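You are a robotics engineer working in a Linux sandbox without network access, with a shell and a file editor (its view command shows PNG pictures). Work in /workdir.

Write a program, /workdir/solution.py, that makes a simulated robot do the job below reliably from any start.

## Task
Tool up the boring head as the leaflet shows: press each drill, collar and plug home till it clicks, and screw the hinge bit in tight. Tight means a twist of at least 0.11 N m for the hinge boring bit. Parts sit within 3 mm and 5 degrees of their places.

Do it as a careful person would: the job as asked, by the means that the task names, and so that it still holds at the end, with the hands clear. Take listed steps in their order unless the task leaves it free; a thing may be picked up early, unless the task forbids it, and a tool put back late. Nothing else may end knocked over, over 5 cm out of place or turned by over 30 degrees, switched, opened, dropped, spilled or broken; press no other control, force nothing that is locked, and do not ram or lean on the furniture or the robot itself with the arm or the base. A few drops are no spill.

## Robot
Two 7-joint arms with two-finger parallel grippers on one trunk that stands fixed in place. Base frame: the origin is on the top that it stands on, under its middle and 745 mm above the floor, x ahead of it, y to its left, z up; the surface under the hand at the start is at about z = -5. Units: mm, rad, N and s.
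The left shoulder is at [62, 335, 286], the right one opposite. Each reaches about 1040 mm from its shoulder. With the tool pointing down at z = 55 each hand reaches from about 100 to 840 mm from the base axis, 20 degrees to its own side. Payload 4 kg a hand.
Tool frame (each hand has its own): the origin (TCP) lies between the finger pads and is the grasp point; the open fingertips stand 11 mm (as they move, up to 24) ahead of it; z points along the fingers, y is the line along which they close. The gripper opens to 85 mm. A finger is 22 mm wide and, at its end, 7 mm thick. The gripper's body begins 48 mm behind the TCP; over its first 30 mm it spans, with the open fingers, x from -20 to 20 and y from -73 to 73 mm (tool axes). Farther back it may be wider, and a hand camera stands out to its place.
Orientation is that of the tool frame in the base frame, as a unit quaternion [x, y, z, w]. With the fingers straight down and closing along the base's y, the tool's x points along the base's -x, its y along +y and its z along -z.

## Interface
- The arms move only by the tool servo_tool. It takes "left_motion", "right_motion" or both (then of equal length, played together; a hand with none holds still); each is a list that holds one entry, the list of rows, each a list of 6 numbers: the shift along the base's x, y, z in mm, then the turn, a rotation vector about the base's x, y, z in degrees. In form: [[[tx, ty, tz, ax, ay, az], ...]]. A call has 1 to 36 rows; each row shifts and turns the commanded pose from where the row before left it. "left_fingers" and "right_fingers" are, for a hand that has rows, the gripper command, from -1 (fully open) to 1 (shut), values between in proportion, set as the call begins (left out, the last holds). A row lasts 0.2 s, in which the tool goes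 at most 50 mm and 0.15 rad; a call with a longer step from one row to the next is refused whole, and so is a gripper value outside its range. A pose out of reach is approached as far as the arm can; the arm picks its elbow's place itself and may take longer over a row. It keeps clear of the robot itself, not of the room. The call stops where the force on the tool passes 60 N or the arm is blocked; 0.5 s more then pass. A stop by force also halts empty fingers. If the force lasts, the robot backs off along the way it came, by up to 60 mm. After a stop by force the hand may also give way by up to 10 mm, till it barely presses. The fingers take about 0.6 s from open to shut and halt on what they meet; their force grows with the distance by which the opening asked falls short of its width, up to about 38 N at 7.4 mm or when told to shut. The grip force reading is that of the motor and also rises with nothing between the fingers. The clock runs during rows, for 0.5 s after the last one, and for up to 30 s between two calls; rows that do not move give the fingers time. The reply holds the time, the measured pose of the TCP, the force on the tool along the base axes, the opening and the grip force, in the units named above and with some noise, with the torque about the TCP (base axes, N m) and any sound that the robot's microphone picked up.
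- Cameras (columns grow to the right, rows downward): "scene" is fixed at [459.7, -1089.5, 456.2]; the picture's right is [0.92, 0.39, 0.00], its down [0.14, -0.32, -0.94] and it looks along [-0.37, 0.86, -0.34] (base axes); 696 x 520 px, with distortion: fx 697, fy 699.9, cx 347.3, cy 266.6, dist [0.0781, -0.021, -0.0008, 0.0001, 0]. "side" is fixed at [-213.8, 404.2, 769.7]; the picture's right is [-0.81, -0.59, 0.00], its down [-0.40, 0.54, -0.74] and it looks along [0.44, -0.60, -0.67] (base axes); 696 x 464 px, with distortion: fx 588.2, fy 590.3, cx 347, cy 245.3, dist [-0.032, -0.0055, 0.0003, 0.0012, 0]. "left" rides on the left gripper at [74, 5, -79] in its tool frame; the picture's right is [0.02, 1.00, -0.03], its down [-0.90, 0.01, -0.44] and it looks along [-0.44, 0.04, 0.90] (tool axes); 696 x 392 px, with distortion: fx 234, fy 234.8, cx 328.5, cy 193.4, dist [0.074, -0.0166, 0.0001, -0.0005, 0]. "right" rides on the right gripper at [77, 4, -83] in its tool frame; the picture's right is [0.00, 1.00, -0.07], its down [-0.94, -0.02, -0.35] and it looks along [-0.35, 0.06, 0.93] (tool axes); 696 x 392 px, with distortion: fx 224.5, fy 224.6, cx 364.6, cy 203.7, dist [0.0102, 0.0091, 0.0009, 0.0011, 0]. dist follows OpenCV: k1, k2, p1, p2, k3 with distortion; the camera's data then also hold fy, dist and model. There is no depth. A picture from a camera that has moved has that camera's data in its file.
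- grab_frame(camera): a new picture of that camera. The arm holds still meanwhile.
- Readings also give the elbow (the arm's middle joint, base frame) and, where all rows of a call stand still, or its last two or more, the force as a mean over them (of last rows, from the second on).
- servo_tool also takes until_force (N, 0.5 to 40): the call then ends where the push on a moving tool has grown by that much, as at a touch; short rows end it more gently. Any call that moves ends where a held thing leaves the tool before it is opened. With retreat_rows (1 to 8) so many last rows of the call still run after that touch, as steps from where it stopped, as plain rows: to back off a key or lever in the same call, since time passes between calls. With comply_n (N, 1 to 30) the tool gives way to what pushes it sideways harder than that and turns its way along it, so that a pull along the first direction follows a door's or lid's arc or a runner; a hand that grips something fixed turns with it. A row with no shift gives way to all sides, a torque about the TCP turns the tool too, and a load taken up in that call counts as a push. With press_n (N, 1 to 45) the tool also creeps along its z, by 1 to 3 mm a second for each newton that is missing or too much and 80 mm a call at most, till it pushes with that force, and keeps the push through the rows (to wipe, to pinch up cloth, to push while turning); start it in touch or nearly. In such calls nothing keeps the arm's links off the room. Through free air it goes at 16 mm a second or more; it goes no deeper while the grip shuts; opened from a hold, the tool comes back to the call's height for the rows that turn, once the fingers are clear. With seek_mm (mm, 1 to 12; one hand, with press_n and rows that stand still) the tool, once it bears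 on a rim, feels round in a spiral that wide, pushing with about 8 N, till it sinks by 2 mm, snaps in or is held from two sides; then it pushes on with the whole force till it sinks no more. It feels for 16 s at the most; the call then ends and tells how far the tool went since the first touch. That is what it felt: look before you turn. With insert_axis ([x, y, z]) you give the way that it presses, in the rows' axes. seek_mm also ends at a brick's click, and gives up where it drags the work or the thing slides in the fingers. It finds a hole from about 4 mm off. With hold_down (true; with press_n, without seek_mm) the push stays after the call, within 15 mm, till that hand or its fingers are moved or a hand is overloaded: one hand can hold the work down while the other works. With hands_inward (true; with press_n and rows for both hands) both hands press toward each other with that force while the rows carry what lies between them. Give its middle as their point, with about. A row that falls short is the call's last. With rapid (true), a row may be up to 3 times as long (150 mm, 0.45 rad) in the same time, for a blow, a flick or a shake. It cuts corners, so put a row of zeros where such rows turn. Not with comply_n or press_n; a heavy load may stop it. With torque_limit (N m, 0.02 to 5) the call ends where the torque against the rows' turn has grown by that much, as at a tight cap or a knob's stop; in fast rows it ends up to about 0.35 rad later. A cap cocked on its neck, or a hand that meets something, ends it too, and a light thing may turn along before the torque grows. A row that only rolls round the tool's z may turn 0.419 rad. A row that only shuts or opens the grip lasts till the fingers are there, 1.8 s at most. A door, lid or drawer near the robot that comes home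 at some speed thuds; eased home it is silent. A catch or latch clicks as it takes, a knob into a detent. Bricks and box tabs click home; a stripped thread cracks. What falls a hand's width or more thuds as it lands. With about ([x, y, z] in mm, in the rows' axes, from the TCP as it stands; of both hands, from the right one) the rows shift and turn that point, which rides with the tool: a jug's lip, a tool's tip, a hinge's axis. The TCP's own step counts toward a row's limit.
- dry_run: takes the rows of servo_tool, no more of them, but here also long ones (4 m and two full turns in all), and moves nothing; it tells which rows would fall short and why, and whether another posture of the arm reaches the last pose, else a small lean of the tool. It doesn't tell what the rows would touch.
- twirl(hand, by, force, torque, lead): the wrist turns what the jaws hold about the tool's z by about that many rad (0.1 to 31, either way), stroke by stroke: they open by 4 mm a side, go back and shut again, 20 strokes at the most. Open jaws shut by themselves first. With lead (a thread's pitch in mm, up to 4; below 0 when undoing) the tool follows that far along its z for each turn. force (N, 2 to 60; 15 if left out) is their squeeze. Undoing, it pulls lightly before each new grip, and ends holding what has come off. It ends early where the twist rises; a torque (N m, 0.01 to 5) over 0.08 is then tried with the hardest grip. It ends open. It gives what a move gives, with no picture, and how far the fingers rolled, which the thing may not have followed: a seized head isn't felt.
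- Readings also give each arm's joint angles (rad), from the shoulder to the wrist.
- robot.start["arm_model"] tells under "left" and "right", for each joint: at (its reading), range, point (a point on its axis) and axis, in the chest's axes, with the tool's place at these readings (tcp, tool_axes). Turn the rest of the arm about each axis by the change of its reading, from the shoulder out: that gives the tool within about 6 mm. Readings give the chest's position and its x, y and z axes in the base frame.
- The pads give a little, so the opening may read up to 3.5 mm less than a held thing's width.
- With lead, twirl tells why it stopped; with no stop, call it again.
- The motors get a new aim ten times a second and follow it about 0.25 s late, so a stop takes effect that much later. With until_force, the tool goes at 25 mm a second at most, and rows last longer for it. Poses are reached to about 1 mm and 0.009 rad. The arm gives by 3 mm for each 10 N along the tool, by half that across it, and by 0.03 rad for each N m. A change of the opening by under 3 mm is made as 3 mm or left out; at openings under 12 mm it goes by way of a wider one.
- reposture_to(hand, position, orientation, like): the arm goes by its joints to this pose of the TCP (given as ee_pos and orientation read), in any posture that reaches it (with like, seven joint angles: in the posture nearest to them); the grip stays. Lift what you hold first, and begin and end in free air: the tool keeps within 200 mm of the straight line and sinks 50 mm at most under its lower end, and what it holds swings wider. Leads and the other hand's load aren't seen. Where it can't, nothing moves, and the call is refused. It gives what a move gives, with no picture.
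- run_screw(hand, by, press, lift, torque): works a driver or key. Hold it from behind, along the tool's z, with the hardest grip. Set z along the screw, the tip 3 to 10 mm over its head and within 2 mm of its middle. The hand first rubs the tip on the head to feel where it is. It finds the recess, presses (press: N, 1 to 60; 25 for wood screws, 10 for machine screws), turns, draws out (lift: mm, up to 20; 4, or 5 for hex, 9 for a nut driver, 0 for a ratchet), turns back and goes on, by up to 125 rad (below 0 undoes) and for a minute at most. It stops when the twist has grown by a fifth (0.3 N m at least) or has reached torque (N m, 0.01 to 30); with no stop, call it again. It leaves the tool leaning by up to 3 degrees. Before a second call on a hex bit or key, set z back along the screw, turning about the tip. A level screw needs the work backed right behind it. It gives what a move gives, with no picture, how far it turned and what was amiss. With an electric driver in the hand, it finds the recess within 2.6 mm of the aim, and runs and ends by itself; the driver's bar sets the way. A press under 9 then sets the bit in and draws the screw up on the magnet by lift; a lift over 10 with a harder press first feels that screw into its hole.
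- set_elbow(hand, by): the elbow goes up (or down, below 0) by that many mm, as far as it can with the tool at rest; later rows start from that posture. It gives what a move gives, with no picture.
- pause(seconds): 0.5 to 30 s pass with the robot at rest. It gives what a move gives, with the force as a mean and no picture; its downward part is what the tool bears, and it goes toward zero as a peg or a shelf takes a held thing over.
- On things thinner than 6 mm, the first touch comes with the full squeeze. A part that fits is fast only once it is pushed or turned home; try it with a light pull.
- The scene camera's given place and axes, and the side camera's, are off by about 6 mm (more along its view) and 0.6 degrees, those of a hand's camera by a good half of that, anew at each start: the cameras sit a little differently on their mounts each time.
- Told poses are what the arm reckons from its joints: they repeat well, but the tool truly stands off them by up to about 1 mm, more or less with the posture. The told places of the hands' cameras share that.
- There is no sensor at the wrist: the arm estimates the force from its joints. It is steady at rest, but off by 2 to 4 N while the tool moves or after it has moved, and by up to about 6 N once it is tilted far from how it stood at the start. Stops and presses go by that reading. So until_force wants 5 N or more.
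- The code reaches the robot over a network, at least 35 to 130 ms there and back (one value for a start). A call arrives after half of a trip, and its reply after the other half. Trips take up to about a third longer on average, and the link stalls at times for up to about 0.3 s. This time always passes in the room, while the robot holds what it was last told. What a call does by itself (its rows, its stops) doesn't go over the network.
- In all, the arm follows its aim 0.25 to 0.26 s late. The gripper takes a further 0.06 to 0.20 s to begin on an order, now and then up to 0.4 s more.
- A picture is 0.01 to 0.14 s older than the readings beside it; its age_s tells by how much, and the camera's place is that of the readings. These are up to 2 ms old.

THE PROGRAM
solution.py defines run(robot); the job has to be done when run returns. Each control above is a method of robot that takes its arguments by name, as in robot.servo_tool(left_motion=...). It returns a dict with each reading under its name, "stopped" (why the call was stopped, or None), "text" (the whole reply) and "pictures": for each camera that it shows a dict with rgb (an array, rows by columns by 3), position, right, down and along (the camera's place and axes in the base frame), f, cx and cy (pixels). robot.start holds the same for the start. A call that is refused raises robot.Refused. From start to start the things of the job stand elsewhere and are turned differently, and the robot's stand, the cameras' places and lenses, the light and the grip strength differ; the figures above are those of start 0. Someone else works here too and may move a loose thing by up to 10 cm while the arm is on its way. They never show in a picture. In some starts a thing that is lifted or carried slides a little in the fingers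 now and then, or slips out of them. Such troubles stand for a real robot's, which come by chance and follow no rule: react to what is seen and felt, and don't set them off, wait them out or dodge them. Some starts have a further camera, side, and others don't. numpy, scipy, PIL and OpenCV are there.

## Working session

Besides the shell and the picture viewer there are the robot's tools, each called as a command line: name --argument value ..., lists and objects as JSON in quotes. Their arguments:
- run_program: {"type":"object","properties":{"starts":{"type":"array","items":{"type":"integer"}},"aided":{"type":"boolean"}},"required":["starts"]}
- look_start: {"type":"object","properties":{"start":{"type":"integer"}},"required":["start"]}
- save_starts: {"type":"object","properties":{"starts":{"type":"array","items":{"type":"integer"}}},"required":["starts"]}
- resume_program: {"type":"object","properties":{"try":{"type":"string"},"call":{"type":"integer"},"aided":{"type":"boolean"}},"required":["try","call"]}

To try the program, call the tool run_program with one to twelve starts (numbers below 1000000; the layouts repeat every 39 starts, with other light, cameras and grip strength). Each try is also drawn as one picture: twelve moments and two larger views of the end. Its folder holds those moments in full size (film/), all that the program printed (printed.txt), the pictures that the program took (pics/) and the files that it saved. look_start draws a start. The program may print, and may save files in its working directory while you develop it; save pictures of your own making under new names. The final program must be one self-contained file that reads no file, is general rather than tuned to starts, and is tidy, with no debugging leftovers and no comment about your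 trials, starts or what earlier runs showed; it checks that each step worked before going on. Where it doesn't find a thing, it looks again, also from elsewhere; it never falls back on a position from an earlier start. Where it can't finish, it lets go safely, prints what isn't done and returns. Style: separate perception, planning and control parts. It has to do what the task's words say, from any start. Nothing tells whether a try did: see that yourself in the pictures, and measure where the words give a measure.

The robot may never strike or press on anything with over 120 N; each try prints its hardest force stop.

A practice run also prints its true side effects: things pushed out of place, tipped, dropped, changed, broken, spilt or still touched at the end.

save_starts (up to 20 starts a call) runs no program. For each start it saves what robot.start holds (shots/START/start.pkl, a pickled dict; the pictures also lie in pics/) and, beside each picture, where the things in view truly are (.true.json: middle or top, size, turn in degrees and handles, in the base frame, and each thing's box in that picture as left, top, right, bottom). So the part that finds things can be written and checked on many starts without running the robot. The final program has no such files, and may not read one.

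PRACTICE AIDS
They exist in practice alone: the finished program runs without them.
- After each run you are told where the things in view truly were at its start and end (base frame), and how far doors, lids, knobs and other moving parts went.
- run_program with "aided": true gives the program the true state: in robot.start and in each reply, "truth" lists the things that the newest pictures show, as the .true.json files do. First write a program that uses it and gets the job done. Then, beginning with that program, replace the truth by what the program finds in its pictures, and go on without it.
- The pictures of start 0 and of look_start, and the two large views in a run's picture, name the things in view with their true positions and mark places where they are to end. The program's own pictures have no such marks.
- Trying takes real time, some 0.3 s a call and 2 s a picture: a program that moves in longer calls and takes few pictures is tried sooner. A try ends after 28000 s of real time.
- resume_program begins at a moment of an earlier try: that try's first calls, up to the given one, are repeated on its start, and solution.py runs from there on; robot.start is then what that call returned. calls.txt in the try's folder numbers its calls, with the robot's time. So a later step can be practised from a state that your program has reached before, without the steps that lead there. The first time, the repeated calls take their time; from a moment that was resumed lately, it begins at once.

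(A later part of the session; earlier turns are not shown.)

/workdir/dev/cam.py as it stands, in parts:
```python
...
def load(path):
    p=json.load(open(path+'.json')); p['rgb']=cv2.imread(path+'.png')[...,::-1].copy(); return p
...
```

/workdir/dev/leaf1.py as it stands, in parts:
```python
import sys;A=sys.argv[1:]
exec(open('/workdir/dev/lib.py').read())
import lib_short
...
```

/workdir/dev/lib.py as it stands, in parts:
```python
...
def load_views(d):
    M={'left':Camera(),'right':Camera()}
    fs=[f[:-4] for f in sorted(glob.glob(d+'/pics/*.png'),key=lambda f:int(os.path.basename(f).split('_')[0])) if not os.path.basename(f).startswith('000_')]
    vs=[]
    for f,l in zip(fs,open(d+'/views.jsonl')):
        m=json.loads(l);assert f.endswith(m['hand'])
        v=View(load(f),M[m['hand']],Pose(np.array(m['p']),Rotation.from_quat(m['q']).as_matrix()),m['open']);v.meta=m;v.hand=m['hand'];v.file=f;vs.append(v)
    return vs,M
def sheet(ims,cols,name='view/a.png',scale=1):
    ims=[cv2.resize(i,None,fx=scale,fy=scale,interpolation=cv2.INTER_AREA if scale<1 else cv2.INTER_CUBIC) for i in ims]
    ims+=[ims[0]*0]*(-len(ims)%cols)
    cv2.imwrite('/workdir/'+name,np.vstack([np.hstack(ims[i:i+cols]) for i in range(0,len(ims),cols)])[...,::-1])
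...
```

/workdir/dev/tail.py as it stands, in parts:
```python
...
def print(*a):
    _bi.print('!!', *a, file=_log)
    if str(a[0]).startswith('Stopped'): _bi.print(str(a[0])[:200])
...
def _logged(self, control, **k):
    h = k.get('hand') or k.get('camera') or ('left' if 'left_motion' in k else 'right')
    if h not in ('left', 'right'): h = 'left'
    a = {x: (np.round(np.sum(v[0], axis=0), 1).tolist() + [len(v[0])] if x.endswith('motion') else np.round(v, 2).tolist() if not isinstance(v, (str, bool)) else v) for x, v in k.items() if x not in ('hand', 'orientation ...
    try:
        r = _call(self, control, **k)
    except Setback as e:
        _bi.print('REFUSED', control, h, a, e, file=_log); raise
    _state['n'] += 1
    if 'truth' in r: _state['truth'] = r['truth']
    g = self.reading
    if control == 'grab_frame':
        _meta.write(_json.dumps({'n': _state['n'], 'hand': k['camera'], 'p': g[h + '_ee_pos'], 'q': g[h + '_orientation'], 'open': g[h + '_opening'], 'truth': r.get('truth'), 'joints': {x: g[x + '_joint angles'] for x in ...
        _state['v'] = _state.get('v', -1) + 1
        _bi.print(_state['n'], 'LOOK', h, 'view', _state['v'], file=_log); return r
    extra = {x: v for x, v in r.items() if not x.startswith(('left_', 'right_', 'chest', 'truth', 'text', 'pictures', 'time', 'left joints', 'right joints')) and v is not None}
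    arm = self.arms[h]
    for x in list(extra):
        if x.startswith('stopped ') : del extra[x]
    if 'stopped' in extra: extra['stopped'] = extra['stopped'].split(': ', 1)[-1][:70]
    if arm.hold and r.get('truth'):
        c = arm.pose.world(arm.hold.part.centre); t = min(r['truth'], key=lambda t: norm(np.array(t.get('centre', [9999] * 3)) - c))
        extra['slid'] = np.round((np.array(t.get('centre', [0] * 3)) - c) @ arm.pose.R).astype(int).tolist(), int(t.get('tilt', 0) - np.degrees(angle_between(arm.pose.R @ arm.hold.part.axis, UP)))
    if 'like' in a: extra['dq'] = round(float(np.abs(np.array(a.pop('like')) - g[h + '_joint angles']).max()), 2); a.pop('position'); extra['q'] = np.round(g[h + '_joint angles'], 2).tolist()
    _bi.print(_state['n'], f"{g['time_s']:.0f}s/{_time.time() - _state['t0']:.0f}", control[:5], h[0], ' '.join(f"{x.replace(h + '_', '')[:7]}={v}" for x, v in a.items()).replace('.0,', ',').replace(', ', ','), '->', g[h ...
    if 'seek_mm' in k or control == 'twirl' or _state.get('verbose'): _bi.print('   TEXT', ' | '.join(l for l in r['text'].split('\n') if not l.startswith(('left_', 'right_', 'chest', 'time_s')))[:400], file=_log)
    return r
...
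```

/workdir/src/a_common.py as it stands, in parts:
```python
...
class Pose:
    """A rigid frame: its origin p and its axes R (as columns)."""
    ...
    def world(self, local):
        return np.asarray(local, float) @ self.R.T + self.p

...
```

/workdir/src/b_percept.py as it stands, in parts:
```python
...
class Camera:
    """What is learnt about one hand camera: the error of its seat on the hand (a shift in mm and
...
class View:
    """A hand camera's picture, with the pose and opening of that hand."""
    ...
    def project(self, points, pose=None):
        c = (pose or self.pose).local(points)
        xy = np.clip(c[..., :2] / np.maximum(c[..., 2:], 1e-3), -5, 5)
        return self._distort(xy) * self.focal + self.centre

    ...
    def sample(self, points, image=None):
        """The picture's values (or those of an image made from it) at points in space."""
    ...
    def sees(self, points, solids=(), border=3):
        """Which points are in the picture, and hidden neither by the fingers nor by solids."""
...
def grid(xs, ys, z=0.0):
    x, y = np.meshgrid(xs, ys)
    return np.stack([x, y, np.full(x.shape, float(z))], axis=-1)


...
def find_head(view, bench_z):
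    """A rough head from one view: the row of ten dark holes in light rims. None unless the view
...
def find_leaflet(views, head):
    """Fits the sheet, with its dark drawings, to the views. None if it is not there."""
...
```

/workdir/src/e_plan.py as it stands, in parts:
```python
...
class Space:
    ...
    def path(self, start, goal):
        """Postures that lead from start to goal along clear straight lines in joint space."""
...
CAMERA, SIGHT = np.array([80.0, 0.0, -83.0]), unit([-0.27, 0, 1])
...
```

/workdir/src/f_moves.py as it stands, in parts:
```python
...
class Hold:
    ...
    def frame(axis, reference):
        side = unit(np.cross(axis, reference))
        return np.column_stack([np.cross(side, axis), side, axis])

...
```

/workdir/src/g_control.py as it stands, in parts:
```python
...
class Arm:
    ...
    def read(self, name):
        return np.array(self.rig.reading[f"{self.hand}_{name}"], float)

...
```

```bash
cd /workdir && export OMP_NUM_THREADS=1 && cat > dev/leaf2.py <<'E'
exec(open('/workdir/dev/lib.py').read())
def views(d):
    out=[]
    for f in sorted(glob.glob(d+'/pics/*.png'),key=lambda f:int(os.path.basename(f).split('_')[0])):
        if os.path.basename(f).startswith('000_'): continue
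        hand=f[:-4].split('_')[-1]
        p0=json.load(open(d+'/pics/000_%s.json'%hand)); p=load(f[:-4])
        rel=np.diag([-1.,1,-1])@np.column_stack([p0['right'],p0['down'],p0['along']])
        R=np.column_stack([p['right'],p['down'],p['along']])@rel.T
        out.append(View(p,Camera(),Pose(np.array(p['position'])-R@CAMERA,R),85.))
    return out
ims=[]
for d in sorted(glob.glob('runs/04[12]_start*')):
    vs=views(d)
    k,H=next((k,h) for k,h in ((k,find_head(v,-5.)) for k,v in enumerate(vs)) if h and h.faces_robot)
    L=find_leaflet(vs[k:k+3],H) or find_leaflet(vs[k+3:k+6],H)
    if not L: print(d,'no leaflet'); continue
    G=L.frame.world(grid(np.linspace(-65,195,470),np.linspace(135,30,190))*L.scale)
    def q(v):
        c=v.project(G[[0,0,-1,-1],[0,-1,-1,0]]).astype(np.float32)
        return cv2.contourArea(c)*v.sees(G[::10,::10].reshape(-1,3)).mean()**12
    v=max(vs,key=q); im=v.sample(G).astype(np.float32)
    im=np.clip(im/np.percentile(im,85,axis=(0,1))*235,0,255).astype(np.uint8).copy()
    cv2.putText(im,d.split('start')[1],(3,14),0,.5,(0,0,255),1); ims.append(im)
sheet(ims,3)
E
timeout 550 python3 dev/leaf2.py; ls -la view/a.png
```

```text
-rw-r--r-- 1 agent agent 1822234 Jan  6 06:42 view/a.png
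```

View /workdir/view/a.png

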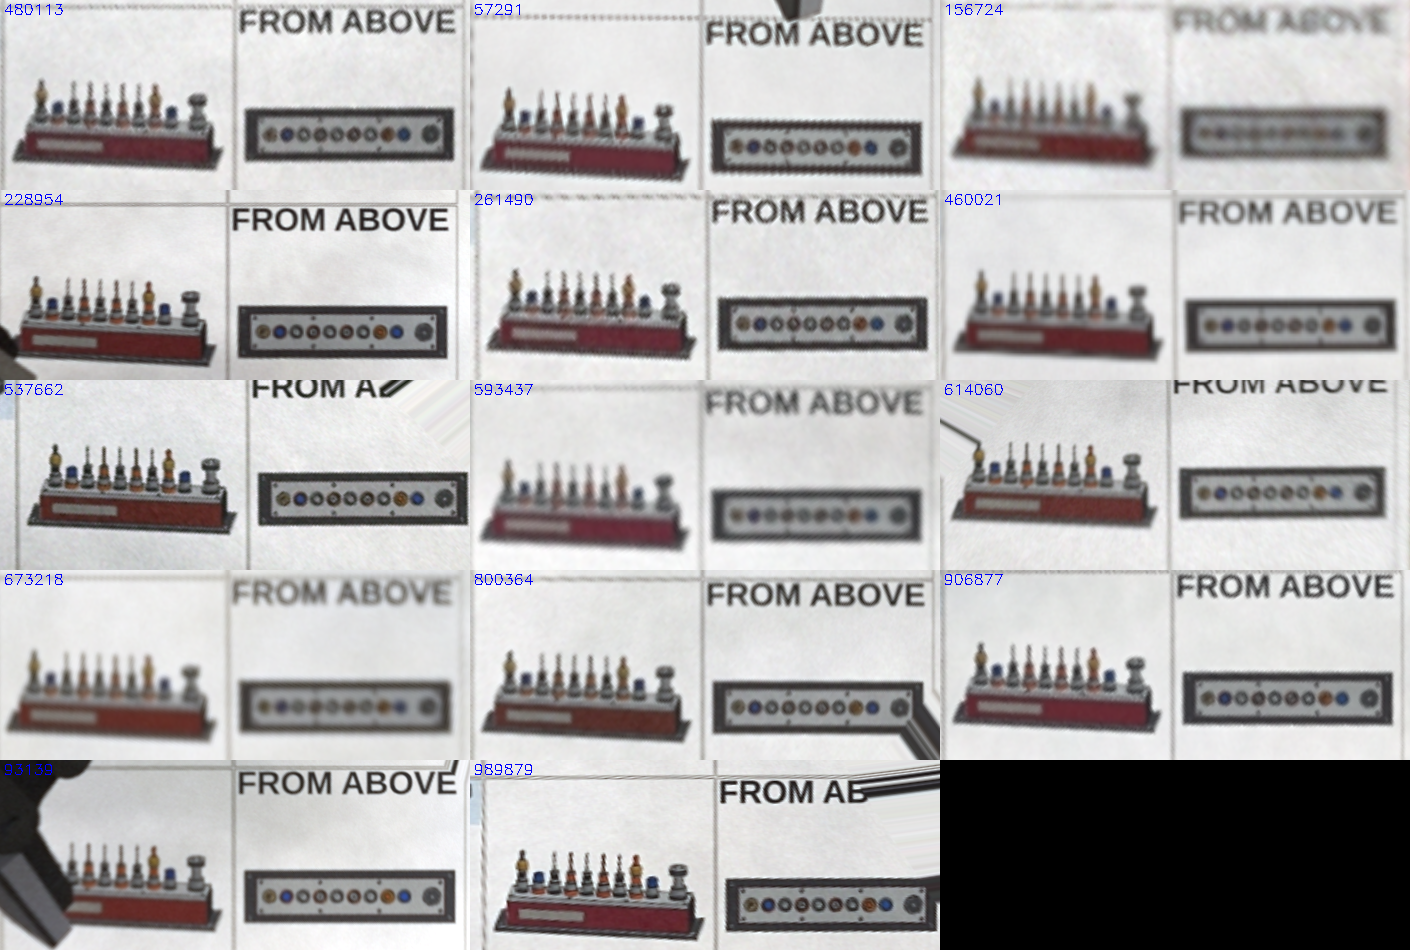

